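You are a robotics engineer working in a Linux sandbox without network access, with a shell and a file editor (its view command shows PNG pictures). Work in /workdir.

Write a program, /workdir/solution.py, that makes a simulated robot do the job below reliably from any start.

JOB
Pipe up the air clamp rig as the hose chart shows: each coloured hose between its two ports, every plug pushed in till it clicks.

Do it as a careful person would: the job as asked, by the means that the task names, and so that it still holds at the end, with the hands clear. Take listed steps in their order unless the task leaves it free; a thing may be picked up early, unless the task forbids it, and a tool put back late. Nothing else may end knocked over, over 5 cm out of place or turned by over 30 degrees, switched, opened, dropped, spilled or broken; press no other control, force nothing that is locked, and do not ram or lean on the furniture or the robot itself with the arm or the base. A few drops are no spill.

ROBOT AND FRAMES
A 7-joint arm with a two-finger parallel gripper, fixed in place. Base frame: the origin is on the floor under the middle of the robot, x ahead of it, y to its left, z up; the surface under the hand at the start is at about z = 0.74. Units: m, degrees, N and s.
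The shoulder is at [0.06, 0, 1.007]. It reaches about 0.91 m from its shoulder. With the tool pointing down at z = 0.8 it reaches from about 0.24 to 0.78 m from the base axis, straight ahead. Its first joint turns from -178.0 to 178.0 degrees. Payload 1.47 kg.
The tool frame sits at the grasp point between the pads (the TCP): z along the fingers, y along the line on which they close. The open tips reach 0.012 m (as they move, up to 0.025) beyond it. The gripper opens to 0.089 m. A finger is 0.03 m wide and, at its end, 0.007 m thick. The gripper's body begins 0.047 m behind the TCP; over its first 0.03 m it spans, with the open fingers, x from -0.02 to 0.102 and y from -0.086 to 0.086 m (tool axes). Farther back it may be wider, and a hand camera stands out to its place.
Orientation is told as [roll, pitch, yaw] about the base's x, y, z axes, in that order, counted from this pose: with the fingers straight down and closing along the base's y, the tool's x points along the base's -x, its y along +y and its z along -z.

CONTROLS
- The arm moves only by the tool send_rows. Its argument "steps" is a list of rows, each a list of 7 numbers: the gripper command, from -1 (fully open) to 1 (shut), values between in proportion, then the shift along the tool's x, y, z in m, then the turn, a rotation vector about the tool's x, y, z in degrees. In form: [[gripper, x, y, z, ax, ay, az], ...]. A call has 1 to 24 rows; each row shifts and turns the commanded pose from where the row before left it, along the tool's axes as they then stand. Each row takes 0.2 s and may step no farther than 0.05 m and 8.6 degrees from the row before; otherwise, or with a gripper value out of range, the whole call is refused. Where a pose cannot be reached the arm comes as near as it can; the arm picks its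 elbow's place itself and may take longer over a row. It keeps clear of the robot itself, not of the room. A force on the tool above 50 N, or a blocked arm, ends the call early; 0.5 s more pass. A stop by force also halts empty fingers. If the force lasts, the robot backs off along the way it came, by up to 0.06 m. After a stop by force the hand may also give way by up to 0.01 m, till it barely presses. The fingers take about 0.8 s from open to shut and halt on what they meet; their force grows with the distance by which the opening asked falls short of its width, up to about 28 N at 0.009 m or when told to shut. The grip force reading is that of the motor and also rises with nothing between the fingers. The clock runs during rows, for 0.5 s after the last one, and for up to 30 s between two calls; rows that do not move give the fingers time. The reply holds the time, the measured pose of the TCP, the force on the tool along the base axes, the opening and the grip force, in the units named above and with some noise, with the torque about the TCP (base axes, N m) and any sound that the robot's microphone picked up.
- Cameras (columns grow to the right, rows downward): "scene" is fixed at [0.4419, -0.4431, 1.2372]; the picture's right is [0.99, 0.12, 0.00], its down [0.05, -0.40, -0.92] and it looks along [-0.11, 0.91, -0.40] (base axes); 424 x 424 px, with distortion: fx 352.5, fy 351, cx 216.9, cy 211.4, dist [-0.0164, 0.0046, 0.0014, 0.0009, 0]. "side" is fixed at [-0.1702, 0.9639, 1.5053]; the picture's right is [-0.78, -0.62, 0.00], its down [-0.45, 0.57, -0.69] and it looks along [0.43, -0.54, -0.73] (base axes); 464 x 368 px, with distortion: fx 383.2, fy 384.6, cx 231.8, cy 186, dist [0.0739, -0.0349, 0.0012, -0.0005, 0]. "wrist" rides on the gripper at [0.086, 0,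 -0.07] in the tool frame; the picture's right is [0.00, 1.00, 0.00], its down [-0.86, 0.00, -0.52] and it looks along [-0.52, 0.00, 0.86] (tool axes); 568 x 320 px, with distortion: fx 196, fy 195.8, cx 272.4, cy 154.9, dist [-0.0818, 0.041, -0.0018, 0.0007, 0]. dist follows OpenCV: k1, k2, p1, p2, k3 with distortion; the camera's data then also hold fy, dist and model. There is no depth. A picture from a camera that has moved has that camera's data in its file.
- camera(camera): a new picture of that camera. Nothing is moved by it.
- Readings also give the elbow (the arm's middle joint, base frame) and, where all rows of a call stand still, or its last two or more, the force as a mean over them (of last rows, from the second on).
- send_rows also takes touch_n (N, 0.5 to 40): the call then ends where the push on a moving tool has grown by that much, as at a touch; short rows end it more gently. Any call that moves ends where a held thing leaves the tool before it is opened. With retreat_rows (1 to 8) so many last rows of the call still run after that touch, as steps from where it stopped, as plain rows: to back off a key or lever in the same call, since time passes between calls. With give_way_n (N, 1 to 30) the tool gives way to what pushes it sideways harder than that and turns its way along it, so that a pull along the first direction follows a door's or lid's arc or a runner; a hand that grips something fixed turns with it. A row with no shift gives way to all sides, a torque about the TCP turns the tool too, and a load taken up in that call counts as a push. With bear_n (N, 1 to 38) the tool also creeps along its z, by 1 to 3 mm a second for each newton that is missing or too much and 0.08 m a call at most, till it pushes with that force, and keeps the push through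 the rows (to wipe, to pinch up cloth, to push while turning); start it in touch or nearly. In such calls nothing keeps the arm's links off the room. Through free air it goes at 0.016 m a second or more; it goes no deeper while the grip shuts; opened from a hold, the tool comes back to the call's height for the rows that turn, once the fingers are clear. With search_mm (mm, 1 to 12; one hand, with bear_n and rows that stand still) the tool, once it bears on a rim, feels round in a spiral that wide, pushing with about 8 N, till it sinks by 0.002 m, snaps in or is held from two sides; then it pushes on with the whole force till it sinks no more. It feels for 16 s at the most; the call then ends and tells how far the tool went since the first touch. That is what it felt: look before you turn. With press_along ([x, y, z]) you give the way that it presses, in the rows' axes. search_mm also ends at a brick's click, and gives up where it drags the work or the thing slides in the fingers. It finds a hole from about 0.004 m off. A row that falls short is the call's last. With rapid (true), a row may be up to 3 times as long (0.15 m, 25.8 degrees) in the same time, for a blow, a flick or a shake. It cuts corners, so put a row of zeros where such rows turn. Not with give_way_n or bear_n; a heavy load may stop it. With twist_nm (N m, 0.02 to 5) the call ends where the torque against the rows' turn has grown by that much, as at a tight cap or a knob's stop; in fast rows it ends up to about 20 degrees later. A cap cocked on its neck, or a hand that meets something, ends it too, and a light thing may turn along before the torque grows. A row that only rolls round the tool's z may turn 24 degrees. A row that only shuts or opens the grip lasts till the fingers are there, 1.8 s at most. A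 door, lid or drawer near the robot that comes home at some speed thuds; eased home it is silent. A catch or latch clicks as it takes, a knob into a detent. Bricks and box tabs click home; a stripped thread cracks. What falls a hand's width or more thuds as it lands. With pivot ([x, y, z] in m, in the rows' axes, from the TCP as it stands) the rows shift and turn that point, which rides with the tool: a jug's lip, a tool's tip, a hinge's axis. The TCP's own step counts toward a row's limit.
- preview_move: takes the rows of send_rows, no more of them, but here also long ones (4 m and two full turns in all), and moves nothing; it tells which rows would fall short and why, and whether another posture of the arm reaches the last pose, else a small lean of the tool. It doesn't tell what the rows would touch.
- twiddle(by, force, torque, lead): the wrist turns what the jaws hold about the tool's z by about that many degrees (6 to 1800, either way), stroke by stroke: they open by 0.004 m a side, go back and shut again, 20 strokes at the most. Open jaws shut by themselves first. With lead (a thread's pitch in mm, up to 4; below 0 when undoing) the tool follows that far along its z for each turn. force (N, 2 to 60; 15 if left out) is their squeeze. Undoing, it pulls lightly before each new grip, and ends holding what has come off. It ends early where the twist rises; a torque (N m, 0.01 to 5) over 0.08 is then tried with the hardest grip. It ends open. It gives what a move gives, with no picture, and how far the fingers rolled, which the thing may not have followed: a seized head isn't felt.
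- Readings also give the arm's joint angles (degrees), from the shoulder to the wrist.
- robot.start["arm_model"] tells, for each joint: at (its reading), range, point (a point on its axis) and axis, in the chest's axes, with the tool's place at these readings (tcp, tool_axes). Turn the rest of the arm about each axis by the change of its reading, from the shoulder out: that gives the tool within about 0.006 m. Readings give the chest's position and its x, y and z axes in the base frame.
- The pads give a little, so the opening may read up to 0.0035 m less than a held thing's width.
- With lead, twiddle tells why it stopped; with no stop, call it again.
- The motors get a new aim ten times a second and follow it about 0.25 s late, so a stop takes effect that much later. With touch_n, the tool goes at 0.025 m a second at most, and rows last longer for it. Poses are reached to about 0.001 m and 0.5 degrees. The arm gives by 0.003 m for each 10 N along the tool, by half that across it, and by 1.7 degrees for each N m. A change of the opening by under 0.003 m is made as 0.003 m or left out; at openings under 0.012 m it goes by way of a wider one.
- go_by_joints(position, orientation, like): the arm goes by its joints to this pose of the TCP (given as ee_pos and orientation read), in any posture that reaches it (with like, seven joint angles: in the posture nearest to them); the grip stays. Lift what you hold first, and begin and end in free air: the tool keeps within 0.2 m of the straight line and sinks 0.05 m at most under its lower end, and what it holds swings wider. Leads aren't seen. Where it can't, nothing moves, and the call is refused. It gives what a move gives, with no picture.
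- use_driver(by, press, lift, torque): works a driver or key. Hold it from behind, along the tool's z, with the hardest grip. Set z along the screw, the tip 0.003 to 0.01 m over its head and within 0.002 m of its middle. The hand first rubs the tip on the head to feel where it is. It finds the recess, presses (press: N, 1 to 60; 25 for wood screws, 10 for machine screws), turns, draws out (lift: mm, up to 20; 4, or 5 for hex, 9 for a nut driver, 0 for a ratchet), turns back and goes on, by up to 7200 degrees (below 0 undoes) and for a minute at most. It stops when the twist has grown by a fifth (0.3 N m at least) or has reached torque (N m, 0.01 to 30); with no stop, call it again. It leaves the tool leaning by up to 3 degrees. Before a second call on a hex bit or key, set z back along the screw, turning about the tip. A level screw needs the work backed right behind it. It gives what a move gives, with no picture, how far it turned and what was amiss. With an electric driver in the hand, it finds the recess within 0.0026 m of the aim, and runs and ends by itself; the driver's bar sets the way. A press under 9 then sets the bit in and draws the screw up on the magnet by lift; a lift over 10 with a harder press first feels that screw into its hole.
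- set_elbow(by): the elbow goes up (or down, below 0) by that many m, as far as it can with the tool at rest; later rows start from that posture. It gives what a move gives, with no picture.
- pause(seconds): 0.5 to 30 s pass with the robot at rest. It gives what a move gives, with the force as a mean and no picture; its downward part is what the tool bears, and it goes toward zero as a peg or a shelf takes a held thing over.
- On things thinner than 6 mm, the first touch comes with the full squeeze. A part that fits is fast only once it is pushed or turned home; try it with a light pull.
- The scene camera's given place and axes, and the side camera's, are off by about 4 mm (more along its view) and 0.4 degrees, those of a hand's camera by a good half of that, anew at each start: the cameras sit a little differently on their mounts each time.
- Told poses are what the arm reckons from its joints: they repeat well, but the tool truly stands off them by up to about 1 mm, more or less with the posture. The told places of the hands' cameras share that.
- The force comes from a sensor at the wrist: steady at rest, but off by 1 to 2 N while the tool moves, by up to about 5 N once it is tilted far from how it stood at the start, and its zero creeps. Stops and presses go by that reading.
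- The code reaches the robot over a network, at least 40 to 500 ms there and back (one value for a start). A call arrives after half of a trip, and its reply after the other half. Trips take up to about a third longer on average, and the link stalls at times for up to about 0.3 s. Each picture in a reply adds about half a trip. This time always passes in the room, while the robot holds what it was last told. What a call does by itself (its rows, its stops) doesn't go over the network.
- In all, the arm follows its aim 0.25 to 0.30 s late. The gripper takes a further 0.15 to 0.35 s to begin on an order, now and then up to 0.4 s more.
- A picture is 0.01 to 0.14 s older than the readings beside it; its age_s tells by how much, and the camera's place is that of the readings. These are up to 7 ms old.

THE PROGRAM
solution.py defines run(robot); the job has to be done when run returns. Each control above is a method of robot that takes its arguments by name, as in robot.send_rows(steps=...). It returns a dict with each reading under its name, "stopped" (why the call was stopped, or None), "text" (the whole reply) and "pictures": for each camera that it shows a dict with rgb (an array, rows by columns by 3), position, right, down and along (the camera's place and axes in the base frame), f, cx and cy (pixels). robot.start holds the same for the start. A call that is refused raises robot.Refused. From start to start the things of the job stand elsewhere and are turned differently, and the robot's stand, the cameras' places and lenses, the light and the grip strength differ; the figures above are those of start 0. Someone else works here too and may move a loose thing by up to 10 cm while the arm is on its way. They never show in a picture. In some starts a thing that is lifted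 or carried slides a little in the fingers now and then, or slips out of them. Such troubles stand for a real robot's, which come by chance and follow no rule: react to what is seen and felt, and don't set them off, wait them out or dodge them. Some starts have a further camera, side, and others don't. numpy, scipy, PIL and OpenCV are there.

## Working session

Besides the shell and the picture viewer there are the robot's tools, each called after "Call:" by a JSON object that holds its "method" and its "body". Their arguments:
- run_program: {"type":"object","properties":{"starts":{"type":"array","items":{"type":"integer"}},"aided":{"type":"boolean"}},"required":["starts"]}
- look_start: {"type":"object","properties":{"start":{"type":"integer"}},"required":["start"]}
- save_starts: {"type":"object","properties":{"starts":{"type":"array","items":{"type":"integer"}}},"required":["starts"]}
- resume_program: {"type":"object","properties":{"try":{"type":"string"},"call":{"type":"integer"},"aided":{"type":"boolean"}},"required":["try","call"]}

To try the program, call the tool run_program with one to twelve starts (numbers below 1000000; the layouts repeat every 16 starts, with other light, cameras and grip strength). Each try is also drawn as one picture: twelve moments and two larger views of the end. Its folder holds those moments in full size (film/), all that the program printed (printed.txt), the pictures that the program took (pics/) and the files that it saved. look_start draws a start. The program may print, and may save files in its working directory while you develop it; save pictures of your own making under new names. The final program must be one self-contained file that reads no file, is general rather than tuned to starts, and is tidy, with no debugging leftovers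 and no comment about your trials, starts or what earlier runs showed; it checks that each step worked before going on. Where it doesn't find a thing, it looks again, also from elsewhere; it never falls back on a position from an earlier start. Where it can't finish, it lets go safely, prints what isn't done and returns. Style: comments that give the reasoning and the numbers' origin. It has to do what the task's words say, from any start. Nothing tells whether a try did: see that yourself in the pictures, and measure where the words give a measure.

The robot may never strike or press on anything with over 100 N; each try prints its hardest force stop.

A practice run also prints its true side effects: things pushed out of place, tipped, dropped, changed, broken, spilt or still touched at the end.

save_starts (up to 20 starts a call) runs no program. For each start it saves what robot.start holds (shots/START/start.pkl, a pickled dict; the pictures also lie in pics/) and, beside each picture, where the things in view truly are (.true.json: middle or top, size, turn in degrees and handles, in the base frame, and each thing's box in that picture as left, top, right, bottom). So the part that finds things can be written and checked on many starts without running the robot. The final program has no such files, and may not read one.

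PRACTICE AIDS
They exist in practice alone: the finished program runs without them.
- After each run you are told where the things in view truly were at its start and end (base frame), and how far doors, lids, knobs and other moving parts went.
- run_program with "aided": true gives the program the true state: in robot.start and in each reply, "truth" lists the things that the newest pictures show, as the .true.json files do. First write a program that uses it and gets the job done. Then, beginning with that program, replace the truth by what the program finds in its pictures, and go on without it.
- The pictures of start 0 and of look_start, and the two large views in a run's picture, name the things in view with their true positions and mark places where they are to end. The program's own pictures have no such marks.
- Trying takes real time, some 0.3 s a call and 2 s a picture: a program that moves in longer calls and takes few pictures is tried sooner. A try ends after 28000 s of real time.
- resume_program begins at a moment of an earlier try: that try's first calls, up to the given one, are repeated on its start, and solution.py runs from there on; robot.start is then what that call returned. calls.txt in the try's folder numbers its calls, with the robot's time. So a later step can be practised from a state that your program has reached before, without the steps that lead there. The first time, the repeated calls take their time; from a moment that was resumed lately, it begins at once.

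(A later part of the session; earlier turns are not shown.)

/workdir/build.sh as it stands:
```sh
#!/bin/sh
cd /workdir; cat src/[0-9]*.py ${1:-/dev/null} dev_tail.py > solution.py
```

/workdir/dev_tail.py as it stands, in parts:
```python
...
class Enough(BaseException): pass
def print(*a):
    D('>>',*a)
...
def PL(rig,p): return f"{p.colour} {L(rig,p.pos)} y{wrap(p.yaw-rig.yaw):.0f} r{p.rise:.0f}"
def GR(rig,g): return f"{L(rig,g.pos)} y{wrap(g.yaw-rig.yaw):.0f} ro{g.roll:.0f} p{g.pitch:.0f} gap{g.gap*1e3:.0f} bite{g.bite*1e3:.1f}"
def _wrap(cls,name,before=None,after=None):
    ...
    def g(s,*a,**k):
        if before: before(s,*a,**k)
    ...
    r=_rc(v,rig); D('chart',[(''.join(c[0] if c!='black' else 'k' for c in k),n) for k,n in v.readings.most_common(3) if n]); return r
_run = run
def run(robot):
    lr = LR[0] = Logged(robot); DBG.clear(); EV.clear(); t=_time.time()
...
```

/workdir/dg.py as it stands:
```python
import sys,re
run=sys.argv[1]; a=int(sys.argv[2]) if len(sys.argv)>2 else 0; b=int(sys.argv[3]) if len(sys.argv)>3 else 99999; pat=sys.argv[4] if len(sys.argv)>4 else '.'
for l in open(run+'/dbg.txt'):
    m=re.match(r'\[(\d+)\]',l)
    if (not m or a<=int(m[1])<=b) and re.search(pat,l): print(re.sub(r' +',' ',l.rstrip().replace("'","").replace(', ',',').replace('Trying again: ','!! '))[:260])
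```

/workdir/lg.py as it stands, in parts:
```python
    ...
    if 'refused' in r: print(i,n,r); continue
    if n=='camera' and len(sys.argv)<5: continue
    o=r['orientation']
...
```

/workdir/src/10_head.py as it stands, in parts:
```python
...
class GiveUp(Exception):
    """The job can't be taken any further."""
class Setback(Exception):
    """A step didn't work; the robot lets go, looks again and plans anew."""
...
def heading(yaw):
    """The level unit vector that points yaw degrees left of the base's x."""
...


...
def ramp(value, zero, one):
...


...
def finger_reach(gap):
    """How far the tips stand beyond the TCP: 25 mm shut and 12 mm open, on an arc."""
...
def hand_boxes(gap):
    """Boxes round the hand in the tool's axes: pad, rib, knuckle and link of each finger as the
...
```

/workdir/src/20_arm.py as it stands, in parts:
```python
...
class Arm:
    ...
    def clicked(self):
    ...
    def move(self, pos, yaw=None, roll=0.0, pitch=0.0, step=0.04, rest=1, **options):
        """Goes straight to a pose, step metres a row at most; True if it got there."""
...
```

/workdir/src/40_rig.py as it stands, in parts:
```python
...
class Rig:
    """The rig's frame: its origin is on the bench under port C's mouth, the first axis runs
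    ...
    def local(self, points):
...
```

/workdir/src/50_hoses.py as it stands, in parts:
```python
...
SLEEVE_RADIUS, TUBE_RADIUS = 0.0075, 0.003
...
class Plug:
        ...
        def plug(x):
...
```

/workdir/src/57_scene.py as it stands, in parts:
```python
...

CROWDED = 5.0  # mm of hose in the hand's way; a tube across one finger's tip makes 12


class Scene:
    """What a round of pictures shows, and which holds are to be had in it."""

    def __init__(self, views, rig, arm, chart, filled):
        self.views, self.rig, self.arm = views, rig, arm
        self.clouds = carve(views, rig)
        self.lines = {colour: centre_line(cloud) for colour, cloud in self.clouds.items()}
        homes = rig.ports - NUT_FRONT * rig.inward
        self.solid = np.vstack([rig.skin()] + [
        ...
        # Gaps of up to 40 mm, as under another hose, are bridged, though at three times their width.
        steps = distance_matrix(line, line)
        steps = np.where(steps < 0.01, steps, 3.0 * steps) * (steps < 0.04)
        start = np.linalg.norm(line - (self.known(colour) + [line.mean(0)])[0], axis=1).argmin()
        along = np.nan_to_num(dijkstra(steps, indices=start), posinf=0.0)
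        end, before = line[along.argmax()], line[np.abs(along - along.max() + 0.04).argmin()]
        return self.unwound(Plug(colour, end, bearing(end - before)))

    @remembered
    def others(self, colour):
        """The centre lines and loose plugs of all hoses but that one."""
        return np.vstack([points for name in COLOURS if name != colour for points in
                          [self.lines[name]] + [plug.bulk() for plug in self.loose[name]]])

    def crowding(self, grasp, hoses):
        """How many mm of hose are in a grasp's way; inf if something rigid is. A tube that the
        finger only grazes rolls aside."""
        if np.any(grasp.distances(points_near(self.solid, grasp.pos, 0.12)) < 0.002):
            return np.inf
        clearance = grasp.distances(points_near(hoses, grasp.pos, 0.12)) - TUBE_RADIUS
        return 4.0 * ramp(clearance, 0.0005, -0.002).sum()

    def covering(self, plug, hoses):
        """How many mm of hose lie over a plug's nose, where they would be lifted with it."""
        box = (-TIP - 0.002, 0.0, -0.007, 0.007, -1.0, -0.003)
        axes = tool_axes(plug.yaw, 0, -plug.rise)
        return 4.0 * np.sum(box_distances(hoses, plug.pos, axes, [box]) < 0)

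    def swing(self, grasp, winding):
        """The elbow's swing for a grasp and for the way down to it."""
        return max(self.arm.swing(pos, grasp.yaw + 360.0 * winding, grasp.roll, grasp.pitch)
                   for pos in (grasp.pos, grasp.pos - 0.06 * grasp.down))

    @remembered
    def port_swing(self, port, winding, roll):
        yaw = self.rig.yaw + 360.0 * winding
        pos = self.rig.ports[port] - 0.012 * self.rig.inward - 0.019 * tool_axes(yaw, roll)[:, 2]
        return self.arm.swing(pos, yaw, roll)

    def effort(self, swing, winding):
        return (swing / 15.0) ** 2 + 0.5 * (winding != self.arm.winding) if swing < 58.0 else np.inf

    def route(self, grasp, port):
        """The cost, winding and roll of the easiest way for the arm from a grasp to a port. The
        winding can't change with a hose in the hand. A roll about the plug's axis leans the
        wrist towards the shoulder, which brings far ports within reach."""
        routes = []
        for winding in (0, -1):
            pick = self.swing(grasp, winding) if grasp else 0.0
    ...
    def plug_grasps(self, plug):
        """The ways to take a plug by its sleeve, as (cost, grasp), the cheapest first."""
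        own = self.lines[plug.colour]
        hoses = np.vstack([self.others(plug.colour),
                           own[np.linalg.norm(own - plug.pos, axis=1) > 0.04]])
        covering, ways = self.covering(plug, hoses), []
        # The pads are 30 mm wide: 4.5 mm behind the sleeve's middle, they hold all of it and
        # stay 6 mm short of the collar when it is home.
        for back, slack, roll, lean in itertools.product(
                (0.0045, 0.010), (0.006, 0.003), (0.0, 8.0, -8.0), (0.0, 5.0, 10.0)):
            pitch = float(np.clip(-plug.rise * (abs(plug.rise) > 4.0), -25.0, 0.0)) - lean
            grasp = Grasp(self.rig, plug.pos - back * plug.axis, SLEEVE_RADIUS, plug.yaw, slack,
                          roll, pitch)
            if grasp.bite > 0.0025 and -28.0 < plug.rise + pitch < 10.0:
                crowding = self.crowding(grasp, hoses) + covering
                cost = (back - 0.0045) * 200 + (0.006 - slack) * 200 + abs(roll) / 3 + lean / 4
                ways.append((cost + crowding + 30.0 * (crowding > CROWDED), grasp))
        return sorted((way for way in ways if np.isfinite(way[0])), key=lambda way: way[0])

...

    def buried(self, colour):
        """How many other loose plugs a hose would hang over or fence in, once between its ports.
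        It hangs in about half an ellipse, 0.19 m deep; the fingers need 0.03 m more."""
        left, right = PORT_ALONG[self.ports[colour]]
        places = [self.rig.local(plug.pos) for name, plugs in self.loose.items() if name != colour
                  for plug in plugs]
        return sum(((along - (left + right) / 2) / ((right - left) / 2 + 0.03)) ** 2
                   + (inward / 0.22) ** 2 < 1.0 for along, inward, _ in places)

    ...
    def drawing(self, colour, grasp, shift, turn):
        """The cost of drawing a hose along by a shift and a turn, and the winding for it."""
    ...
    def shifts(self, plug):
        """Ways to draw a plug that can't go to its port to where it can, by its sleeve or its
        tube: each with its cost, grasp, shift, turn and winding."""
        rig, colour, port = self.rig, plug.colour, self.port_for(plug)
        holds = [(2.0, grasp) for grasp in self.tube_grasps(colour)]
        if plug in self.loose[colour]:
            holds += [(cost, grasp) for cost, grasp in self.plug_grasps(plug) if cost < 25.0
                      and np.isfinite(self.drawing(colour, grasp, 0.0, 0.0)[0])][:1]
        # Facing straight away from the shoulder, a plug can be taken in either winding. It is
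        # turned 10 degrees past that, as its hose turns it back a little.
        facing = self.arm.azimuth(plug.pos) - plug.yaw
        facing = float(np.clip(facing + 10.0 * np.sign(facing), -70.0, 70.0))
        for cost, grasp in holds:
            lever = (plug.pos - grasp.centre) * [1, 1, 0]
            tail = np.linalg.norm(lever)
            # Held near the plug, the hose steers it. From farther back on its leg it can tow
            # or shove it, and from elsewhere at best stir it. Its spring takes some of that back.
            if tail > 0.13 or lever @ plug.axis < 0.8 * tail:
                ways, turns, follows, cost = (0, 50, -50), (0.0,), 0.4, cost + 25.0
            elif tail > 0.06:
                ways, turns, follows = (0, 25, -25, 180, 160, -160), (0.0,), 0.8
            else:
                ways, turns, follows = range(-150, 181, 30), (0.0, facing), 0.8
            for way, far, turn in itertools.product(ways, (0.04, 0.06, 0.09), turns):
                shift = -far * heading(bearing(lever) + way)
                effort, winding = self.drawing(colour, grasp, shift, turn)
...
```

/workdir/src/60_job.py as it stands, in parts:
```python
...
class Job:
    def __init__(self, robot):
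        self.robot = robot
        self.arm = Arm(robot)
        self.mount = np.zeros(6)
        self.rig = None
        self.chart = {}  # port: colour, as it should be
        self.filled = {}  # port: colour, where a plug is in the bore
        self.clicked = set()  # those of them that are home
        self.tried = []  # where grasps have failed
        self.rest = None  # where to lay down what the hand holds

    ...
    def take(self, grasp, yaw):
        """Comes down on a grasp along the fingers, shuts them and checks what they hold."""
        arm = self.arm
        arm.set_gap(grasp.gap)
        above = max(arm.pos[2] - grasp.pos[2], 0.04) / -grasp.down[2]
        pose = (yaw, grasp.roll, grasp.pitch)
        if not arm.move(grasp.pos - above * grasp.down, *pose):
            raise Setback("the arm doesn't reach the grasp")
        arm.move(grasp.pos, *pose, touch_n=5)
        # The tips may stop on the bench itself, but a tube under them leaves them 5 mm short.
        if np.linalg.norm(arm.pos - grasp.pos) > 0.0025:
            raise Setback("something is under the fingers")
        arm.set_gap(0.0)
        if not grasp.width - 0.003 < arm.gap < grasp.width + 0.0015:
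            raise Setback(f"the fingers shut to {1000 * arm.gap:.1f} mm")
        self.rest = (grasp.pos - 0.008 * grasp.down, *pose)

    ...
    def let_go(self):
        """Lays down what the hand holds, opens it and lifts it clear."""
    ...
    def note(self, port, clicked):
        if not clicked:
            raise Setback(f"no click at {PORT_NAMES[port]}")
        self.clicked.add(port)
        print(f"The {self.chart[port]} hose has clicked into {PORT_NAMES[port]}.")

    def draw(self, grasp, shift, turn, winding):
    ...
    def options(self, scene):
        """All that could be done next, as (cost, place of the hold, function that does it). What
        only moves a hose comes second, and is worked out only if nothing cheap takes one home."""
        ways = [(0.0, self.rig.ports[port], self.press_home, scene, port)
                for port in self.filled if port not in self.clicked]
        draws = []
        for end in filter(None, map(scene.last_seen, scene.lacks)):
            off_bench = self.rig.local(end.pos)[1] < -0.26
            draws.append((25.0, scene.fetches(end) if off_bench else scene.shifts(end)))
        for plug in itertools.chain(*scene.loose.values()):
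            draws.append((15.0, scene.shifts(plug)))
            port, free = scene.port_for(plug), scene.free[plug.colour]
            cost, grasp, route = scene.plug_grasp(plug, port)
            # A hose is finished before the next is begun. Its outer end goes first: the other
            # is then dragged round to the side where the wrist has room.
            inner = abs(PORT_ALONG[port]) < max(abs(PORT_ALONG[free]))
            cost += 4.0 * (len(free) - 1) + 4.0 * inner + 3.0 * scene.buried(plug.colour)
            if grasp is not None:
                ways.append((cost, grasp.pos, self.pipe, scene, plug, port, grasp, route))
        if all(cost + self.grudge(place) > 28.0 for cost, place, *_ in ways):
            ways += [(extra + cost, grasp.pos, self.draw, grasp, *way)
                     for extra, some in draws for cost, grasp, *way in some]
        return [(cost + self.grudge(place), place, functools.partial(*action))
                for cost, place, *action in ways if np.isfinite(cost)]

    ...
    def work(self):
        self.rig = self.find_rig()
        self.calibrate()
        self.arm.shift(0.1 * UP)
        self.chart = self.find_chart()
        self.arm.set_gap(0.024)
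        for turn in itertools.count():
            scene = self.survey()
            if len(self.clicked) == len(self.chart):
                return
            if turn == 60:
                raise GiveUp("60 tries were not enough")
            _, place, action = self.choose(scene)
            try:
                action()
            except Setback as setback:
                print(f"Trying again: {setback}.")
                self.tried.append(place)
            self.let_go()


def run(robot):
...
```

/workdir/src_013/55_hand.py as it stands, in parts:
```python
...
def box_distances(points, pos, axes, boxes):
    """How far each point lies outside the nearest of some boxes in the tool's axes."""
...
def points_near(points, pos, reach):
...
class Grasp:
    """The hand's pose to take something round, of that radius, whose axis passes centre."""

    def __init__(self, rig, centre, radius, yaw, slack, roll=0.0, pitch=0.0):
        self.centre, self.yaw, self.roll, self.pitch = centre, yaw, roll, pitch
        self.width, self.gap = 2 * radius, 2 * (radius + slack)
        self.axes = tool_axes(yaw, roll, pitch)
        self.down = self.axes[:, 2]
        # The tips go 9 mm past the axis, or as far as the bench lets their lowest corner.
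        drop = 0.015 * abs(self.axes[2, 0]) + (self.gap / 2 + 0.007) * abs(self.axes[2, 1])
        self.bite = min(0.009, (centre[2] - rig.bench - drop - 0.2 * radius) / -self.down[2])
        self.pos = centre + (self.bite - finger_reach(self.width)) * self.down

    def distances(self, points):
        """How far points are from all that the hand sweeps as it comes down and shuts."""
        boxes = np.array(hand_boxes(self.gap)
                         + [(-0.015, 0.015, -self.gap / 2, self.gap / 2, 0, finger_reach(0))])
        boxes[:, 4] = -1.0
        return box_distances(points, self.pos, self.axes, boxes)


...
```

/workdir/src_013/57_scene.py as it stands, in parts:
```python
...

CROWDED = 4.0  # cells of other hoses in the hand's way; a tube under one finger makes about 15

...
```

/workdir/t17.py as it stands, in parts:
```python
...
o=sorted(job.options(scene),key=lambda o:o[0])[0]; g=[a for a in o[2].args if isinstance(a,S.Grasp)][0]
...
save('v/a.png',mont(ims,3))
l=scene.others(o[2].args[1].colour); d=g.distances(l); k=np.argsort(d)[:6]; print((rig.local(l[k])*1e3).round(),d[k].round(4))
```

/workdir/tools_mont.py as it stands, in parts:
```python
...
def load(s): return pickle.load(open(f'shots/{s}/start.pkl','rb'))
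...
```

View /workdir/v/a.png

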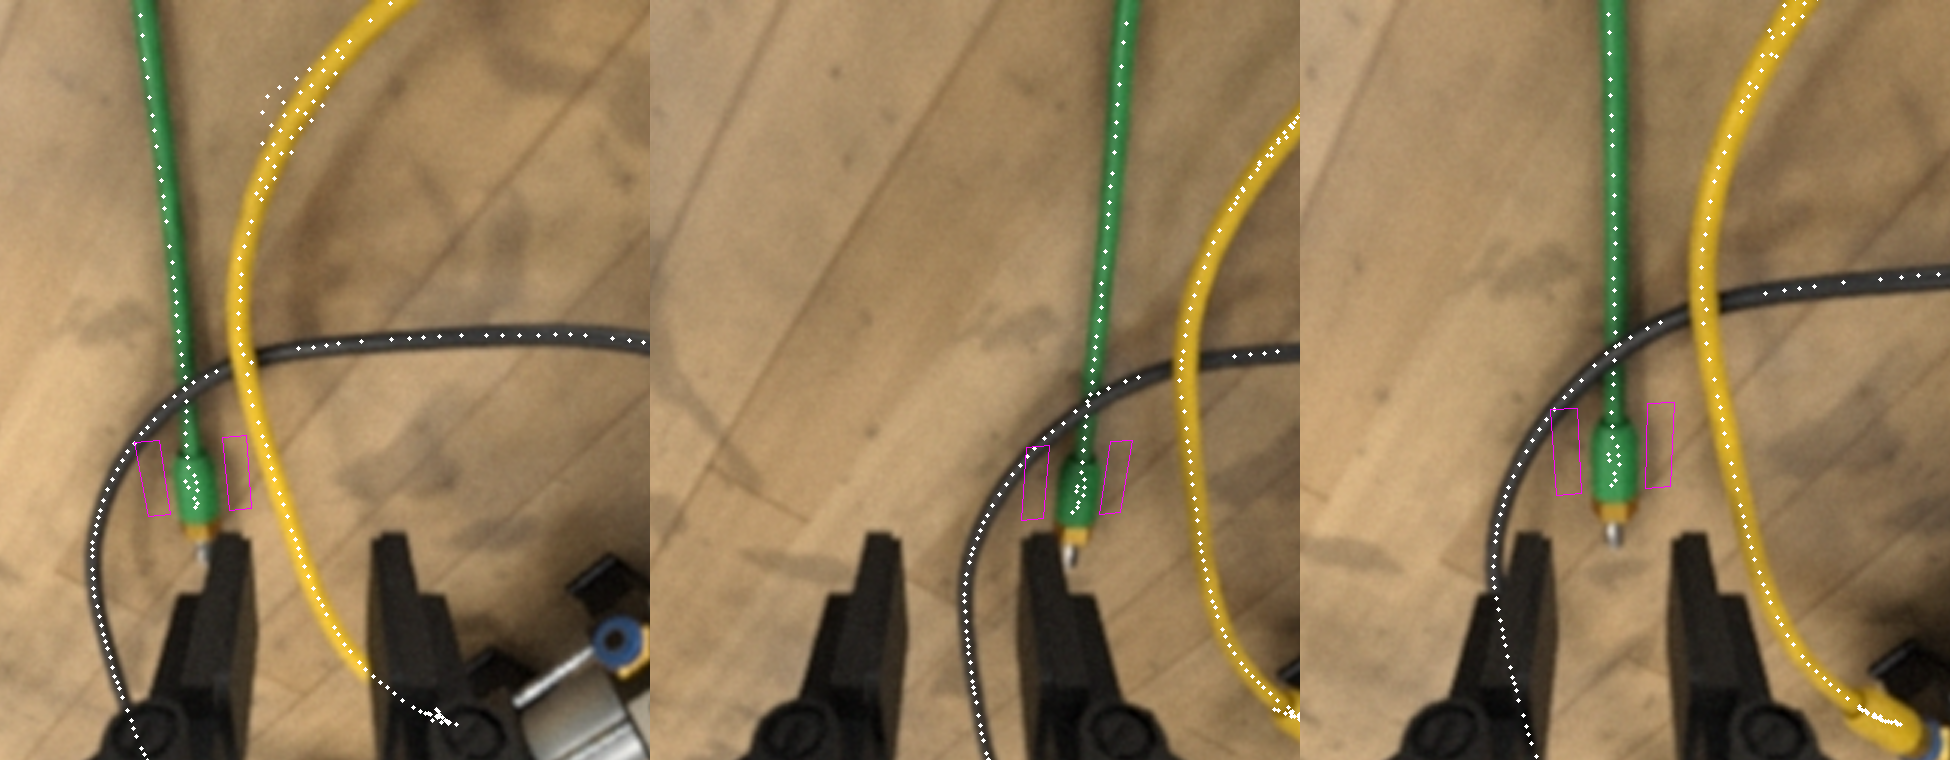

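```bash
cd /workdir && cat > sub.py <<'E'
def sub(p,pairs):
    p='/workdir/'+p; s=open(p).read()
    for a,b in pairs:
        assert s.count(a)==1,(p,a,s.count(a))
        s=s.replace(a,b)
    open(p,'w').write(s)
E
python - <<'E'
from sub import sub
sub('src/55_hand.py',[
('''    """The hand's pose to take something round, of that radius, whose axis passes centre."""

    def __init__(self, rig, centre, radius, yaw, slack, roll=0.0, pitch=0.0):
''','''    """The hand's pose to take something round, of that radius, whose axis passes centre. The
    fingers may come down some way ahead and slide back, which brushes another hose aside."""

    def __init__(self, rig, centre, radius, yaw, slack, roll=0.0, pitch=0.0, ahead=0.0):
'''),
('''self.down

    def distances(self, points):
        """How far points are from all that the hand sweeps as it comes down and shuts."""
''','''self.down
        self.entry = self.pos + ahead * heading(yaw)

    def distances(self, points, pos):
        """How far points are from all that the hand sweeps as it comes down to pos and shuts."""
'''),
("return box_distances(points, self.pos, self.axes, boxes)","return box_distances(points_near(points, pos, 0.12), pos, self.axes, boxes)")])
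sub('src/57_scene.py',[
('''        """How many mm of hose are in a grasp's way; inf if something rigid is. A tube that the
        finger only grazes rolls aside."""
        if np.any(grasp.distances(points_near(self.solid, grasp.pos, 0.12)) < 0.002):
            return np.inf
        clearance = grasp.distances(points_near(hoses, grasp.pos, 0.12)) - TUBE_RADIUS
        return 4.0 * ramp(clearance, 0.0005, -0.002).sum()
''','''        """How many mm of hose are in a grasp's way; inf if something rigid is."""
        if np.any(grasp.distances(self.solid, grasp.entry) < 0.002):
            return np.inf
        return 4.0 * ramp(grasp.distances(hoses, grasp.entry) - TUBE_RADIUS, 0.001, -0.0015).sum()
'''),
('''        for back, slack, roll, lean in itertools.product(
                (0.0045, 0.010), (0.006, 0.003), (0.0, 8.0, -8.0), (0.0, 5.0, 10.0)):
''','''        for (back, ahead), slack, roll, lean in itertools.product(
                ((0.0045, 0.0), (0.01, 0.0), (0.0045, 0.01), (0.0045, 0.025)), (0.006, 0.003),
                (0.0, 8.0, -8.0), (0.0, 5.0, 10.0)):
'''),
("                          roll, pitch)\n            if grasp.bite","                          roll, pitch, ahead)\n            if grasp.bite"),
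("cost = (back - 0.0045) * 200 + (0.006 - slack) * 200 + abs(roll) / 3 + lean / 4","cost = 200 * (back - 0.0045 + ahead + 0.006 - slack) + abs(roll) / 3 + lean / 4"),
("CROWDED = 5.0","CROWDED = 4.0"),
])
sub('src/60_job.py',[
("""        if not arm.move(grasp.pos - above * grasp.down, *pose):
            raise Setback("the arm doesn't reach the grasp")
        arm.move(grasp.pos, *pose, touch_n=5)
        # The tips may stop on the bench itself, but a tube under them leaves them 5 mm short.
        if np.linalg.norm(arm.pos - grasp.pos) > 0.0025:
            raise Setback("something is under the fingers")
""","""        if not arm.move(grasp.entry - above * grasp.down, *pose):
            raise Setback("the arm doesn't reach the grasp")
        arm.move(grasp.entry, *pose, touch_n=5)
        # The tips may stop on the bench itself, but a tube under them leaves them 5 mm short.
        if np.linalg.norm(arm.pos - grasp.entry) > 0.0025:
            raise Setback("something is under the fingers")
        if np.any(grasp.entry != grasp.pos):
            if not arm.move(np.r_[grasp.pos[:2], arm.pos[2]], *pose, touch_n=6):
                raise Setback("something is behind the fingers")
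""")])
sub('dev_tail.py',[("bite{g.bite*1e3:.1f}\"","bite{g.bite*1e3:.1f} in{np.linalg.norm(g.entry-g.pos)*1e3:.0f}\""),
("_run = run\n","""if 'PRESET' in globals():
    _init=Job.__init__
    def _pi(s,r): _init(s,r); s.filled=dict(PRESET); s.clicked=set(PRESET)
    Job.__init__=_pi
_run = run
""")])
sub('t17.py',[("l=scene.others(o[2].args[1].colour); d=g.distances(l); k=np.argsort(d)[:6]; print((rig.local(l[k])*1e3).round(),d[k].round(4))","")])
sub('lg.py',[("if n=='camera' and len(sys.argv)<5: continue","if n=='camera': continue")])
E
cat > x.py <<'E'
MAXROUNDS=7
PRESET={k:c for k,c in enumerate("red blue blue red yellow green black green yellow black".split()) if k!=7}
E
./build.sh x.py; python t10.py 013_start2:312 013_start2:402 013_start2:511 013_start0:639 013_start0:696; grep -n -E '^ *70[01] ' runs/013_start2/calls.txt; sed -n 698,703p runs/013_start2/calls.txt | cut -c1-150
```

```text
013_start2:312 4 0.5s
   10.0 pipe black [301, -82, 8] y2 r1 9 [301, -86, 26] y2 ro0 p-0 gap27 bite6.5 in0 [ 0. -1.  0.]
   11.7 pipe green [136, -120, 7] y-13 r0 5 [135, -125, 26] y-13 ro0 p-0 gap27 bite5.5 in0 [0.7 0.  0. ]
   47.5 pipe green [224, -136, 7] y-12 r0 7 [223, -140, 26] y-12 ro0 p-0 gap21 bite5.7 in0 [ 0.1 -1.   0. ]
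013_start2:402 625 3.6s
   21.3 draw [210, -205, 26] y-10 ro0 p0 gap18 bite2.4 in0 [-53. -73.   0.] 0 -1
   21.7 draw [-175, -81, 26] y31 ro0 p0 gap18 bite2.4 in0 [ 22. -33.   0.] 0 -1
   22.2 draw [-168, -92, 26] y31 ro0 p0 gap18 bite2.4 in0 [ 22. -34.   0.] 0 -1
013_start2:511 1 0.2s
   4.1 pipe green [237, -131, 7] y-53 r0 7 [234, -134, 26] y-53 ro0 p-0 gap21 bite5.2 in10 [  1.5   0.  -15. ]
013_start0:639 117 1.6s
   74.6 draw [-87, -150, 37] y11 ro0 p0 gap18 bite9.0 in0 [71. 56.  0.] 0 0
   74.7 draw [-85, -163, 34] y7 ro0 p0 gap18 bite9.0 in0 [74. 52.  0.] 0 0
   75.5 draw [-85, -182, 28] y-13 ro0 p0 gap18 bite9.0 in0 [78. 45.  0.] 0 0
013_start0:696 204 1.0s
   50.8 draw [-166, -192, 26] y50 ro0 p0 gap18 bite2.4 in0 [ 18. -36.   0.] 0 -1
   51.9 draw [-155, -202, 26] y47 ro0 p0 gap18 bite2.4 in0 [-57.  19.   0.] 0 -1
   52.5 draw [-145, -212, 26] y45 ro0 p0 gap18 bite2.4 in0 [-57.  20.   0.] 0 -1
700:700 1118.1 s send_rows
701:701 1118.5 s camera
698 1115.7 s send_rows
699 1115.9 s camera
700 1118.1 s send_rows
701 1118.5 s camera
702 1124.2 s send_rows
703 1124.6 s camera
```

Call:
{"method": "resume_program", "body": {"try": "013_start2", "call": 701, "aided": true}}

```text
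start 2: the program ran to its end; ended at 1229 s after 52 calls; force stops 0; side effects: none; picture: runs/014_start2/film.png
truly, at the start (base frame, m): blue air hose middle [0.143, 0.638, 0.744]; blue hose plug middle [0.117, 0.762, 0.747], turned -9.0 degrees; blue hose plug middle [0.207, 0.747, 0.747], turned -9.0 degrees; red air hose middle [0.233, 0.533, 0.744]; red hose plug middle [0.267, 0.655, 0.747], turned -37.0 degrees; red hose plug middle [0.341, 0.599, 0.747], turned -37.0 degrees; yellow air hose middle [0.439, 0.287, 0.746]; yellow hose plug middle [0.467, 0.407, 0.747], turned -35.0 degrees; yellow hose plug middle [0.539, 0.366, 0.747], turned -32.0 degrees; green air hose middle [0.391, 0.228, 0.744]; green hose plug middle [0.465, 0.328, 0.747], turned -59.0 degrees; green hose plug middle [0.517, 0.255, 0.747], turned -57.0 degrees; black air hose middle [0.492, 0.176, 0.746]; black hose plug middle [0.513, 0.301, 0.748], turned -32.0 degrees; black hose plug middle [0.609, 0.241, 0.747], turned -43.0 degrees
truly, at the end (base frame, m): blue air hose middle [0.248, 0.53, 0.765]; blue hose plug middle [0.29, 0.651, 0.785], turned -45.0 degrees; blue hose plug middle [0.372, 0.57, 0.785], turned -45.0 degrees; red air hose middle [0.245, 0.555, 0.769]; red hose plug middle [0.223, 0.718, 0.785], turned -43.0 degrees; red hose plug middle [0.407, 0.535, 0.785], turned -46.0 degrees; yellow air hose middle [0.455, 0.339, 0.775]; yellow hose plug middle [0.443, 0.499, 0.785], turned -43.0 degrees; yellow hose plug middle [0.615, 0.326, 0.785], turned -47.0 degrees; green air hose middle [0.327, 0.328, 0.767]; green hose plug middle [0.478, 0.464, 0.785], turned -45.0 degrees; green hose plug middle [0.277, 0.167, 0.686], turned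 -157.0 degrees; black air hose middle [0.537, 0.264, 0.767]; black hose plug middle [0.514, 0.428, 0.785], turned -43.0 degrees; black hose plug middle [0.7, 0.241, 0.785], turned -47.0 degrees
[51] Not finished: the rig was not found. Still to be plugged: EJECTOR 3.
clicks 0 pokes 0 real 59
```

```bash
cd /workdir && python dg.py runs/013_start0 600 820 'SURV|DRAW|PIPE|>>' | cut -c1-160; python sc.py 013_start0:639 013_start0:696 013_start0:750 013_start2:402
```

```text
[616] >> The blue hose has clicked into VALVE A.
[639] SURVEY t=849 mem=812 cpu=66 blue [-279,-111,7] y47 r-1 MISSING []
[639] DRAW [-181,-205,26] y46 ro0 p0 gap18 bite2.4 [ 33. -84. 0.] 0 -1
[648] >> !! the hose has caught on something.
[673] SURVEY t=902 mem=812 cpu=70 MISSING [blue]
[696] SURVEY t=928 mem=812 cpu=76 MISSING [blue]
[696] DRAW [-80,-128,37] y34 ro0 p0 gap18 bite9.0 [ 18. -57. 0.] 0 -1
[703] >> !! the hose has caught on something.
[728] SURVEY t=973 mem=812 cpu=81 blue [-218,-151,7] y53 r1 MISSING []
[728] DRAW [-166,-190,26] y50 ro0 p0 gap18 bite2.4 [ 42. -79. 0.] 0 -1
[760] SURVEY t=1018 mem=812 cpu=86 blue [-194,-174,7] y62 r-0 MISSING []
[760] DRAW [-155,-194,26] y61 ro0 p0 gap18 bite2.4 [ 80. -42. 0.] -41 -1
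[791] SURVEY t=1066 mem=812 cpu=92 blue [-159,-106,8] y13 r-4 MISSING []
[791] PIPE blue [-159,-106,8] y13 r-4 -> CLAMP 2 [0.5,0.0,0.0]
[820] >> The blue hose has clicked into CLAMP 2.
```

View /workdir/v/a.png

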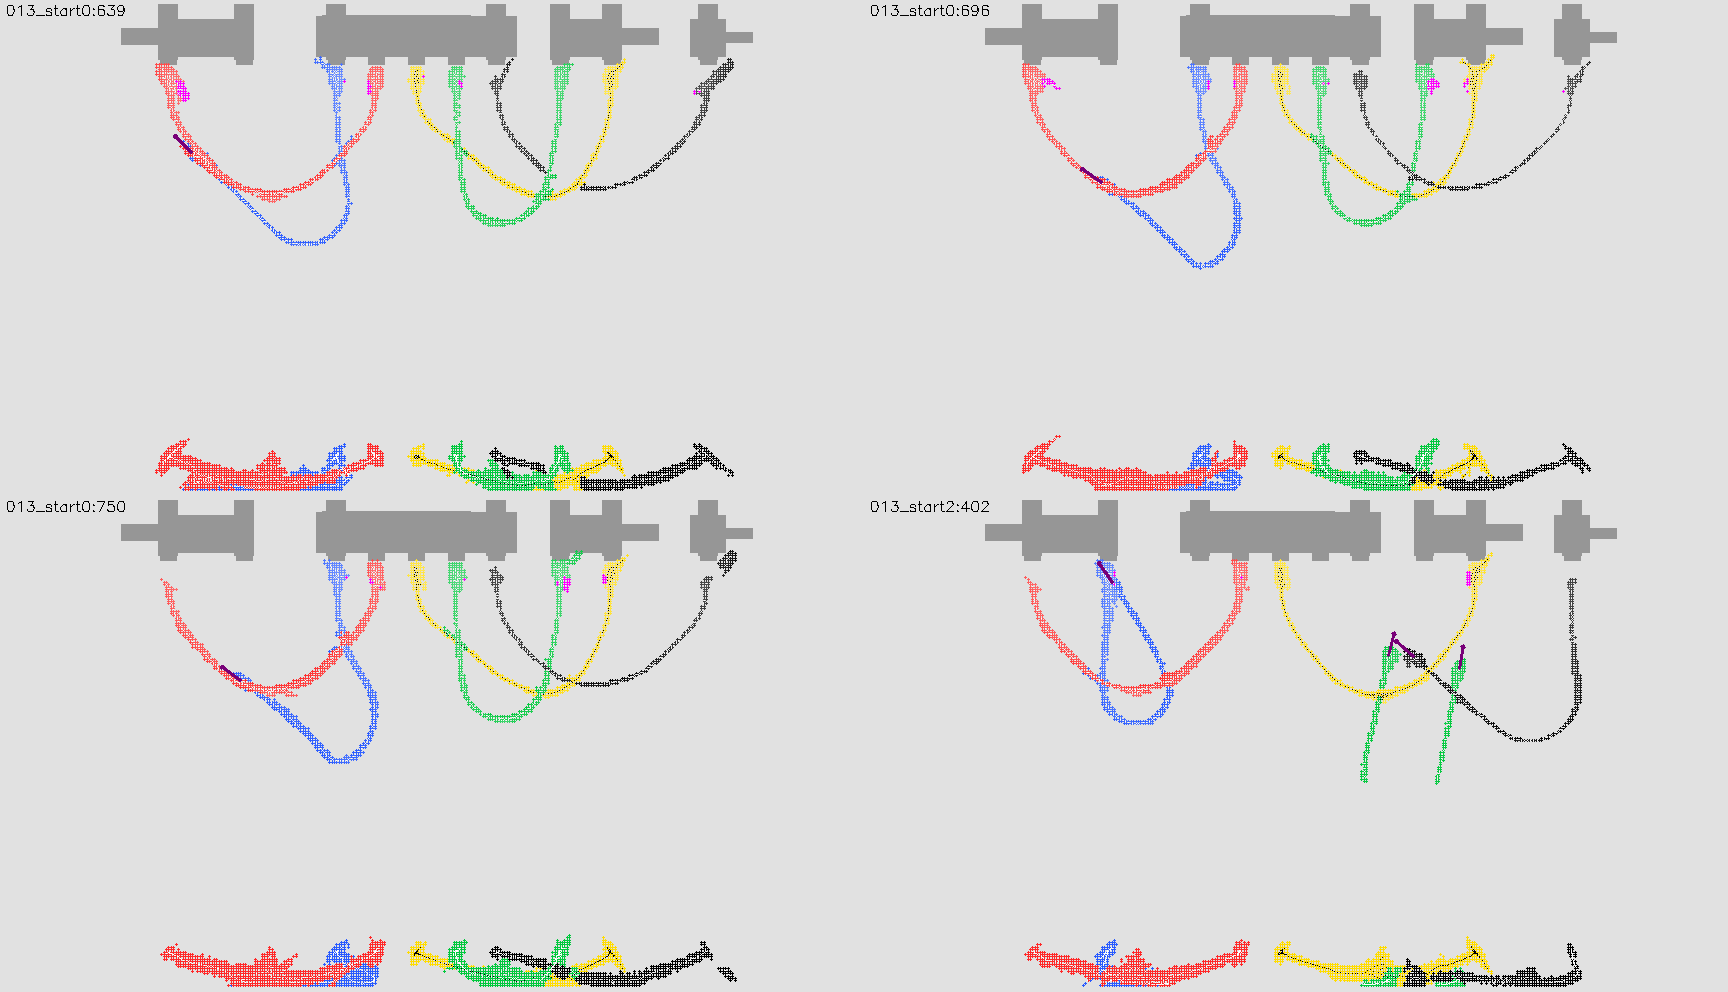

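```bash
cd /workdir && python - <<'E'
from sub import sub
sub('src/55_hand.py',[
('''    def distances(self, points, pos):
        """How far points are from all that the hand sweeps as it comes down to pos and shuts."""
        boxes = np.array(hand_boxes(self.gap)
                         + [(-0.015, 0.015, -self.gap / 2, self.gap / 2, 0, finger_reach(0))])
        boxes[:, 4] = -1.0
        return box_distances(points_near(points, pos, 0.12), pos, self.axes, boxes)
''','''    def distances(self, points):
        """How far points are from what the hand sweeps as it comes down, or squeezes as it shuts."""
        tip = finger_reach(self.width)
        boxes = np.array(hand_boxes(self.gap)
                         + [(-0.015, 0.015, -self.gap / 2, self.gap / 2, tip - self.bite, tip)])
        boxes[:-1, 4] = -1.0
        return box_distances(points_near(points, self.entry, 0.12), self.entry, self.axes, boxes)

    def enclosed(self, points):
        """How many points come to lie between the fingers."""
        box = (-0.015, 0.015, -self.gap / 2, self.gap / 2, -1.0, 1.0)
        return np.sum(box_distances(points, self.entry, self.axes, [box]) < 0)
''')])
s=open('src/57_scene.py').read()
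a=s.index("    @remembered\n    def plug_grasps"); b=s.index("    def buried")
s=s[:a]+'''    @remembered
    def plug_grasps(self, plug):
        """The ways to take a plug by its sleeve, the cheapest first: each with its cost, how many
        mm of hose it would take along on top of the plug, and the grasp."""
        own = self.lines[plug.colour]
        hoses = np.vstack([self.others(plug.colour),
                           own[np.linalg.norm(own - plug.pos, axis=1) > 0.04]])
        covering, ways = self.covering(plug, hoses), []
        # The pads are 30 mm wide: 4.5 mm behind the sleeve's middle, they hold all of it and
        # stay 6 mm short of the collar when it is home.
        for (back, ahead), slack, roll, lean in itertools.product(
                ((0.0045, 0.0), (0.01, 0.0), (0.0045, 0.01), (0.0045, 0.025)),
                (0.006, 0.003, 0.012), (0.0, 8.0, -8.0), (0.0, 5.0, 10.0)):
            pitch = float(np.clip(-plug.rise * (abs(plug.rise) > 4.0), -25.0, 0.0)) - lean
            grasp = Grasp(self.rig, plug.pos - back * plug.axis, SLEEVE_RADIUS, plug.yaw, slack,
                          roll, pitch, ahead)
            if grasp.bite > 0.0025 and -28.0 < plug.rise + pitch < 10.0:
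                cost = 200 * (back - 0.0045 + ahead + abs(slack - 0.006)) + abs(roll) / 3 + lean / 4
                ways.append((cost + hindrance(self.crowding(grasp, hoses)),
                             covering + 4.0 * grasp.enclosed(hoses), grasp))
        return sorted((way for way in ways if np.isfinite(way[0])), key=lambda way: way[0])

    def plug_grasp(self, plug, port):
        """The cost of the best grasp of a plug that is meant for a port, the grasp, its route."""
        best = (np.inf, None, None)
        for cost, taken_along, grasp in self.plug_grasps(plug):
            cost += hindrance(taken_along)
            if cost < best[0]:
                route = self.route(grasp, port)
                best = min(best, (cost + route[0], grasp, route), key=lambda way: way[0])
        return best

'''+s[b:]
open('src/57_scene.py','w').write(s)
sub('src/57_scene.py',[
("grasp.distances(self.solid, grasp.entry)","grasp.distances(self.solid)"),("grasp.distances(hoses, grasp.entry)","grasp.distances(hoses)"),
("class Scene:",'''def hindrance(crowding):
    return crowding + 30.0 * (crowding >= CROWDED)


class Scene:'''),
("""            holds += [(cost, grasp) for cost, grasp in self.plug_grasps(plug) if cost < 25.0
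                      and np.isfinite(self.drawing(colour, grasp, 0.0, 0.0)[0])][:1]
""","""            # A hose that is taken along springs back when the fingers open.
            holds += [(cost + min(taken_along, 6.0), grasp)
                      for cost, taken_along, grasp in self.plug_grasps(plug)
                      if cost < 25.0 and np.isfinite(self.drawing(colour, grasp, 0.0, 0.0)[0])][:1]
"""),
("tail > 0.13 or","tail > 0.15 or"),
("""            lever = (plug.pos - grasp.centre) * [1, 1, 0]
""","""            lever = (plug.pos - grasp.centre) * [1, 1, 0]
"""),
])
sub('src/60_job.py',[
("""            ways += [(extra + cost, grasp.pos, self.draw, grasp, *way)
                     for extra, some in draws for cost, grasp, *way in some]
""","""            # How a hose follows is hard to foresee. The longer nothing comes of it, the more
            # the choice is left to chance, so that it can't go round in circles.
            ways += [(extra + cost + self.dice.uniform(0.0, 3.0 * self.idle), grasp.pos, self.draw,
                      grasp, *way) for extra, some in draws for cost, grasp, *way in some]
"""),
("        self.rest = None  # where to lay","        self.idle = 0  # rounds since the last click\n        self.dice = np.random.default_rng(0)\n        self.rest = None  # where to lay"),
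("        self.clicked.add(port)\n","        self.clicked.add(port)\n        self.idle = -1\n"),
("""            if turn == 60:
                raise GiveUp("60 tries were not enough")
""","""            if turn == 80 or self.idle == 25:
                raise GiveUp("more tries don't help")
"""),
("""                self.tried.append(place)
            self.let_go()
""","""                self.tried.append(place)
            self.let_go()
            self.idle += 1
"""),
])
sub('dev_tail.py',[("    Job.__init__=_pi\n","""    Job.__init__=_pi
    Job.find_rig=lambda s:Rig(*CAL[:4])
    def _cal(s): s.mount=np.array(CAL[4:]); EV.append(('calib',np.array(CAL[:4]),s.mount))
    Job.calibrate=_cal
    Job.find_chart=lambda s:dict(enumerate("red blue blue red yellow green black green yellow black".split()))
""")])
E
cat > mkres.py <<'E'
import sys,pickle,numpy as np
run,call,rounds='runs/'+sys.argv[1],int(sys.argv[2]),sys.argv[3]
ev=pickle.load(open(run+'/ev.pkl','rb')); cal=[e for e in ev if e[0]=='calib'][-1]; e=[e for e in ev if e[0]=='survey' and e[1]<=call][-1]
open('x.py','w').write(f"MAXROUNDS={rounds}\nPRESET={ {int(k):v for k,v in e[3].items()} }\nCAL={np.r_[cal[1],cal[2]].tolist()}\n"+'\n'.join(sys.argv[4:])+'\n')
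E
python mkres.py 013_start2 701 7; ./build.sh x.py; python t10.py 013_start2:312 013_start2:402 013_start0:639 013_start0:696 013_start0:728
```

```text
013_start2:312 5 0.7s
   10.0 pipe black [301, -82, 8] y2 r1 9 [301, -86, 26] y2 ro0 p-0 gap27 bite6.5 in0 [ 0. -1.  0.]
   11.7 pipe green [136, -120, 7] y-13 r0 5 [135, -125, 26] y-13 ro0 p-0 gap27 bite5.5 in0 [0.7 0.  0. ]
   47.5 pipe green [224, -136, 7] y-12 r0 7 [223, -140, 26] y-12 ro0 p-0 gap21 bite5.7 in0 [ 0.1 -1.   0. ]
013_start2:402 644 4.0s
   21.3 draw [210, -205, 26] y-10 ro0 p0 gap18 bite2.4 in0 [-53. -73.   0.] 0 -1
   21.7 draw [-175, -81, 26] y31 ro0 p0 gap18 bite2.4 in0 [ 22. -33.   0.] 0 -1
   22.2 draw [-168, -92, 26] y31 ro0 p0 gap18 bite2.4 in0 [ 22. -34.   0.] 0 -1
013_start0:639 199 1.3s
   25.5 draw [-277, -113, 26] y47 ro0 p0 gap27 bite6.0 in0 [57. 17.  0.] -22 -1
   30.6 draw [-185, -201, 26] y45 ro0 p0 gap18 bite2.4 in0 [ 38. -13.   0.] 0 -1
   34.6 draw [-175, -211, 26] y49 ro0 p0 gap18 bite2.4 in0 [ 38. -13.   0.] 0 -1
013_start0:696 284 1.4s
   31.5 draw [-224, -148, 26] y51 ro0 p0 gap18 bite2.4 in0 [87. 23.  0.] -32 -1
   40.8 draw [-166, -192, 26] y50 ro0 p0 gap18 bite2.4 in0 [39. -9.  0.] 0 -1
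   41.3 draw [-155, -202, 26] y47 ro0 p0 gap18 bite2.4 in0 [39. -9.  0.] 0 -1
013_start0:728 289 1.6s
   26.1 draw [-215, -153, 26] y53 ro0 p-0 gap27 bite5.6 in0 [55. 24.  0.] -31 -1
   32.4 draw [-151, -204, 26] y47 ro0 p0 gap18 bite2.4 in0 [-57.  19.   0.] 0 -1
   32.5 draw [-160, -195, 26] y49 ro0 p0 gap18 bite2.4 in0 [-57.  18.   0.] 0 -1
```

Call:
{"method": "resume_program", "body": {"try": "013_start2", "call": 701, "aided": true}}

```text
start 2: the program ran to its end; ended at 1408 s after 171 calls; force stops 0; side effects: none; picture: runs/015_start2/film.png
truly, at the start (base frame, m): blue air hose middle [0.143, 0.638, 0.744]; blue hose plug middle [0.117, 0.762, 0.747], turned -9.0 degrees; blue hose plug middle [0.207, 0.747, 0.747], turned -9.0 degrees; red air hose middle [0.233, 0.533, 0.744]; red hose plug middle [0.267, 0.655, 0.747], turned -37.0 degrees; red hose plug middle [0.341, 0.599, 0.747], turned -37.0 degrees; yellow air hose middle [0.439, 0.287, 0.746]; yellow hose plug middle [0.467, 0.407, 0.747], turned -35.0 degrees; yellow hose plug middle [0.539, 0.366, 0.747], turned -32.0 degrees; green air hose middle [0.391, 0.228, 0.744]; green hose plug middle [0.465, 0.328, 0.747], turned -59.0 degrees; green hose plug middle [0.517, 0.255, 0.747], turned -57.0 degrees; black air hose middle [0.492, 0.176, 0.746]; black hose plug middle [0.513, 0.301, 0.748], turned -32.0 degrees; black hose plug middle [0.609, 0.241, 0.747], turned -43.0 degrees
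truly, at the end (base frame, m): blue air hose middle [0.248, 0.53, 0.765]; blue hose plug middle [0.29, 0.651, 0.785], turned -45.0 degrees; blue hose plug middle [0.372, 0.57, 0.785], turned -45.0 degrees; red air hose middle [0.245, 0.555, 0.769]; red hose plug middle [0.223, 0.718, 0.785], turned -43.0 degrees; red hose plug middle [0.407, 0.535, 0.785], turned -46.0 degrees; yellow air hose middle [0.453, 0.342, 0.775]; yellow hose plug middle [0.443, 0.499, 0.785], turned -43.0 degrees; yellow hose plug middle [0.615, 0.326, 0.785], turned -47.0 degrees; green air hose middle [0.445, 0.335, 0.764]; green hose plug middle [0.478, 0.464, 0.785], turned -45.0 degrees; green hose plug middle [0.569, 0.371, 0.785], turned -45.0 degrees; black air hose middle [0.534, 0.271, 0.772]; black hose plug middle [0.513, 0.428, 0.785], turned -44.0 degrees; black hose plug middle [0.7, 0.241, 0.785], turned -47.0 degrees
draw draw [170] All hoses are piped up as the chart shows.
clicks 1 pokes 1 real 227
```

```bash
cd /workdir && python dg.py runs/015_start2 | cut -c1-170; python mkres.py 013_start0 639 7; ./build.sh x.py
```

```text
[22] SURVEY t=1146 mem=639 cpu=5 MISSING [green]
[22] options [] best 29.4
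[44] SURVEY t=1180 mem=770 cpu=14 MISSING [green]
[44] options [] best 30.5
[44] DRAW [64,-313,26] y49 ro0 p0 gap18 bite5.4 in0 [100. 100. 60.] 72 -1
[47] take [64,-313,26] y49 ro0 p0 gap18 bite5.4 in0
[51] taken gap 0.0048 [-0.3 0.5 0.7] j5 -0.1
[79] SURVEY t=1254 mem=787 cpu=19 green [242,-171,6] y-66 r1 MISSING []
[79] options [(green,7,91.0)] best 25.0
[79] DRAW [201,-191,26] y-65 ro0 p0 gap18 bite2.4 in0 [-39. 81. 0.] 57 0
[82] take [201,-191,26] y-65 ro0 p0 gap18 bite2.4 in0
[86] taken gap 0.0052 [-0.4 -0.1 0.2] j5 -4.1
[116] SURVEY t=1323 mem=787 cpu=25 green [172,-63,7] y-14 r-0 MISSING []
[116] options [(green,7,1.0)] best 1.0
[116] PIPE green [172,-63,7] y-14 r-0 -> EJECTOR 3 [1.0,0.0,-15.0]
[123] close green [172,-63,8] y-15 r-1 moved [-0.1 -0.5 0.7] ERR [-1. 0.5 0.5] -1 -1
[123] take [171,-68,26] y-15 ro0 p0 gap27 bite6.2 in0
[127] taken gap 0.0148 [-0.1 -0.3 0.6] j5 -7.4
[135] hold True [-4.9 0.2 19. ] rise 0.7 len 9.9 TRUE [-4.8 -1.2 18.8] 1
[135] bore [ 0. -0. -0.]
[143] poke tip [-35.4 0.2 18.7] pitch 0.7 3.3@4 4.8@9 7.5@8 8.6@14 9.3@18 13.3@17 snap
[143] >> The green hose has clicked into EJECTOR 3.
[170] SURVEY t=1403 mem=787 cpu=29 MISSING []
[170] >> All hoses are piped up as the chart shows.
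```

Call:
{"method": "resume_program", "body": {"try": "013_start0", "call": 639, "aided": true}}

```text
start 0: the program ran to its end; ended at 1090 s after 173 calls; force stops 0; side effects: none; picture: runs/016_start0/film.png
truly, at the start (base frame, m): blue air hose middle [0.053, 0.676, 0.744]; blue hose plug middle [0.126, 0.78, 0.747], turned -56.0 degrees; blue hose plug middle [0.177, 0.704, 0.747], turned -56.0 degrees; red air hose middle [0.179, 0.514, 0.744]; red hose plug middle [0.247, 0.621, 0.747], turned -54.0 degrees; red hose plug middle [0.302, 0.547, 0.747], turned -54.0 degrees; yellow air hose middle [0.266, 0.458, 0.744]; yellow hose plug middle [0.367, 0.544, 0.747], turned -80.0 degrees; yellow hose plug middle [0.383, 0.453, 0.747], turned -80.0 degrees; green air hose middle [0.498, 0.302, 0.744]; green hose plug middle [0.478, 0.428, 0.747], turned -12.0 degrees; green hose plug middle [0.569, 0.408, 0.747], turned -11.0 degrees; black air hose middle [0.552, 0.223, 0.746]; black hose plug middle [0.604, 0.332, 0.748], turned -47.0 degrees; black hose plug middle [0.661, 0.288, 0.747], turned -40.0 degrees
truly, at the end (base frame, m): blue air hose middle [0.25, 0.528, 0.766]; blue hose plug middle [0.291, 0.651, 0.785], turned -45.0 degrees; blue hose plug middle [0.372, 0.57, 0.785], turned -45.0 degrees; red air hose middle [0.247, 0.552, 0.77]; red hose plug middle [0.224, 0.718, 0.785], turned -43.0 degrees; red hose plug middle [0.407, 0.535, 0.785], turned -46.0 degrees; yellow air hose middle [0.466, 0.334, 0.767]; yellow hose plug middle [0.443, 0.499, 0.785], turned -45.0 degrees; yellow hose plug middle [0.616, 0.326, 0.785], turned -46.0 degrees; green air hose middle [0.44, 0.338, 0.767]; green hose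 plug middle [0.478, 0.463, 0.785], turned -44.0 degrees; green hose plug middle [0.57, 0.372, 0.785], turned -45.0 degrees; black air hose middle [0.536, 0.267, 0.767]; black hose plug middle [0.514, 0.428, 0.785], turned -44.0 degrees; black hose plug middle [0.7, 0.241, 0.785], turned -46.0 degrees; hose chart middle [0.507, 0.732, 0.873], turned -60.0 degrees
draw [29] Trying again: the hose has caught on something.
draw draw [172] All hoses are piped up as the chart shows.
clicks 1 pokes 1 real 209
```

```bash
cd /workdir && python dg.py runs/016_start0 0 999 'SURV|DRAW|PIPE|>>|taken' | cut -c1-170; python lg.py runs/016_start0 23 34 | cut -c1-190
```

```text
[22] SURVEY t=870 mem=647 cpu=6 blue [-280,-110,7] y47 r0 MISSING []
[22] DRAW [-258,-131,26] y40 ro0 p0 gap18 bite2.4 in0 [58. 17. 0.] -22 0
[27] taken gap 0.0051 [ 0.4 -0.3 -0.3] j5 -24.1
[29] >> !! the hose has caught on something.
[53] SURVEY t=915 mem=765 cpu=13 blue [-260,-96,7] y39 r-0 MISSING []
[53] DRAW [-175,-200,26] y42 ro0 p0 gap18 bite2.4 in0 [ 25. -31. 0.] 0 -1
[60] taken gap 0.0055 [-0.4 0.2 0. ] j5 -0.2
[87] SURVEY t=967 mem=765 cpu=19 blue [-242,-131,7] y49 r-0 MISSING []
[87] DRAW [-239,-134,26] y49 ro0 p0 gap27 bite5.9 in0 [57. 20. 0.] -27 -1
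[92] taken gap 0.0148 [-0.1 0.2 1.2] j5 -6.2
[119] SURVEY t=1013 mem=765 cpu=25 blue [-222,-62,7] y23 r1 MISSING []
[119] PIPE blue [-222,-62,7] y23 r1 -> CLAMP 2 [0.6,0.0,0.0]
[132] taken gap 0.0152 [-0.3 -0.3 0.4] j5 -6.6
[149] >> The blue hose has clicked into CLAMP 2.
[172] SURVEY t=1084 mem=771 cpu=31 MISSING []
[172] >> All hoses are piped up as the chart shows.
23 send_r 13 {} t 879.5 [-238.3 -155.6  150.8] [ 0.1  0.  26.1] F [0.1 0.4 0. ] gap 0.0239 0.0 J [66, 25, 15, 98, -7, 58, -168]  
24 send_r 1 {} t 880.7 [-238.  -155.4  150.9] [ 0.2  0.  26.1] F [0.  0.2 0.1] gap 0.0181 0.1 J [66, 25, 15, 98, -7, 58, -168]  
25 send_r 3 {} t 881.9 [-258. -131.  151.] [ 0.1  0.  39.9] F [0.1 0.5 0.5] gap 0.0181 0.0 J [56, 34, 29, 88, -17, 63, -175]  
26 send_r 5 {'touch_n': 5} t 887.8 [-257.3 -131.6   24.7] [ 0.1  0.  39.9] F [0.2 0.4 0.8] gap 0.0181 0.0 J [58, 44, 26, 93, -24, 49, -172]  
27 send_r 1 {} t 889.2 [-257.4 -131.7   25.3] [-0.1  0.  40.1] F [0.2 0.4 0.6] gap 0.0051 27.6 J [58, 44, 26, 93, -24, 49, -172]  
28 send_r 2 {'touch_n': 5} t 890.3 [-257.8 -131.5   31.7] [-0.1  0.  40.2] F [ 1.6 -0.4  0.2] gap 0.0051 28.3 J [58, 43, 26, 93, -24, 50, -172]  
29 send_r 4 {'touch_n': 5} t 892.1 [-240.8 -124.3   34.2] [-0.1 -0.4 32.9] F [-2.3  3.3  0.4] gap 0.0051 27.7 J [56, 42, 25, 94, -23, 48, -167] stopped in row 2: the force on the tool change
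30 send_r 1 {} t 893.3 [-240.  -126.5   31.5] [-0.1 -0.3 32.9] F [-0.9  1.2  0.3] gap 0.0239 0.2 J [56, 42, 25, 95, -23, 48, -166]  
31 send_r 4 {} t 894.7 [-239.7 -126.    81.5] [-0.1 -0.3 32.9] F [-0.1  0.5  0.3] gap 0.0239 0.1 J [55, 37, 28, 94, -21, 54, -168]  
32 send_r 3 {} t 895.9 [-239.7 -125.4  150.3] [ 0.2  0.2 33. ] F [0.1 0.1 0.7] gap 0.0239 0.1 J [53, 33, 31, 89, -18, 63, -170]  
33 go_by_ 0 {} t 897.0 [-239.5 -125.1  151.1] [ 0.2 -0.1 24.2] F [0.  0.  0.7] gap 0.0239 0.1 J [68, 30, 12, 90, -6, 61, -168]  
34 send_r 5 {} t 898.7 [-240.3  -50.4  149. ] [-0.2  0.   0.3] F [0.4 0.4 0.5] gap 0.0239 0.1 J [70, 44, 7, 66, -6, 70, -149]  
```

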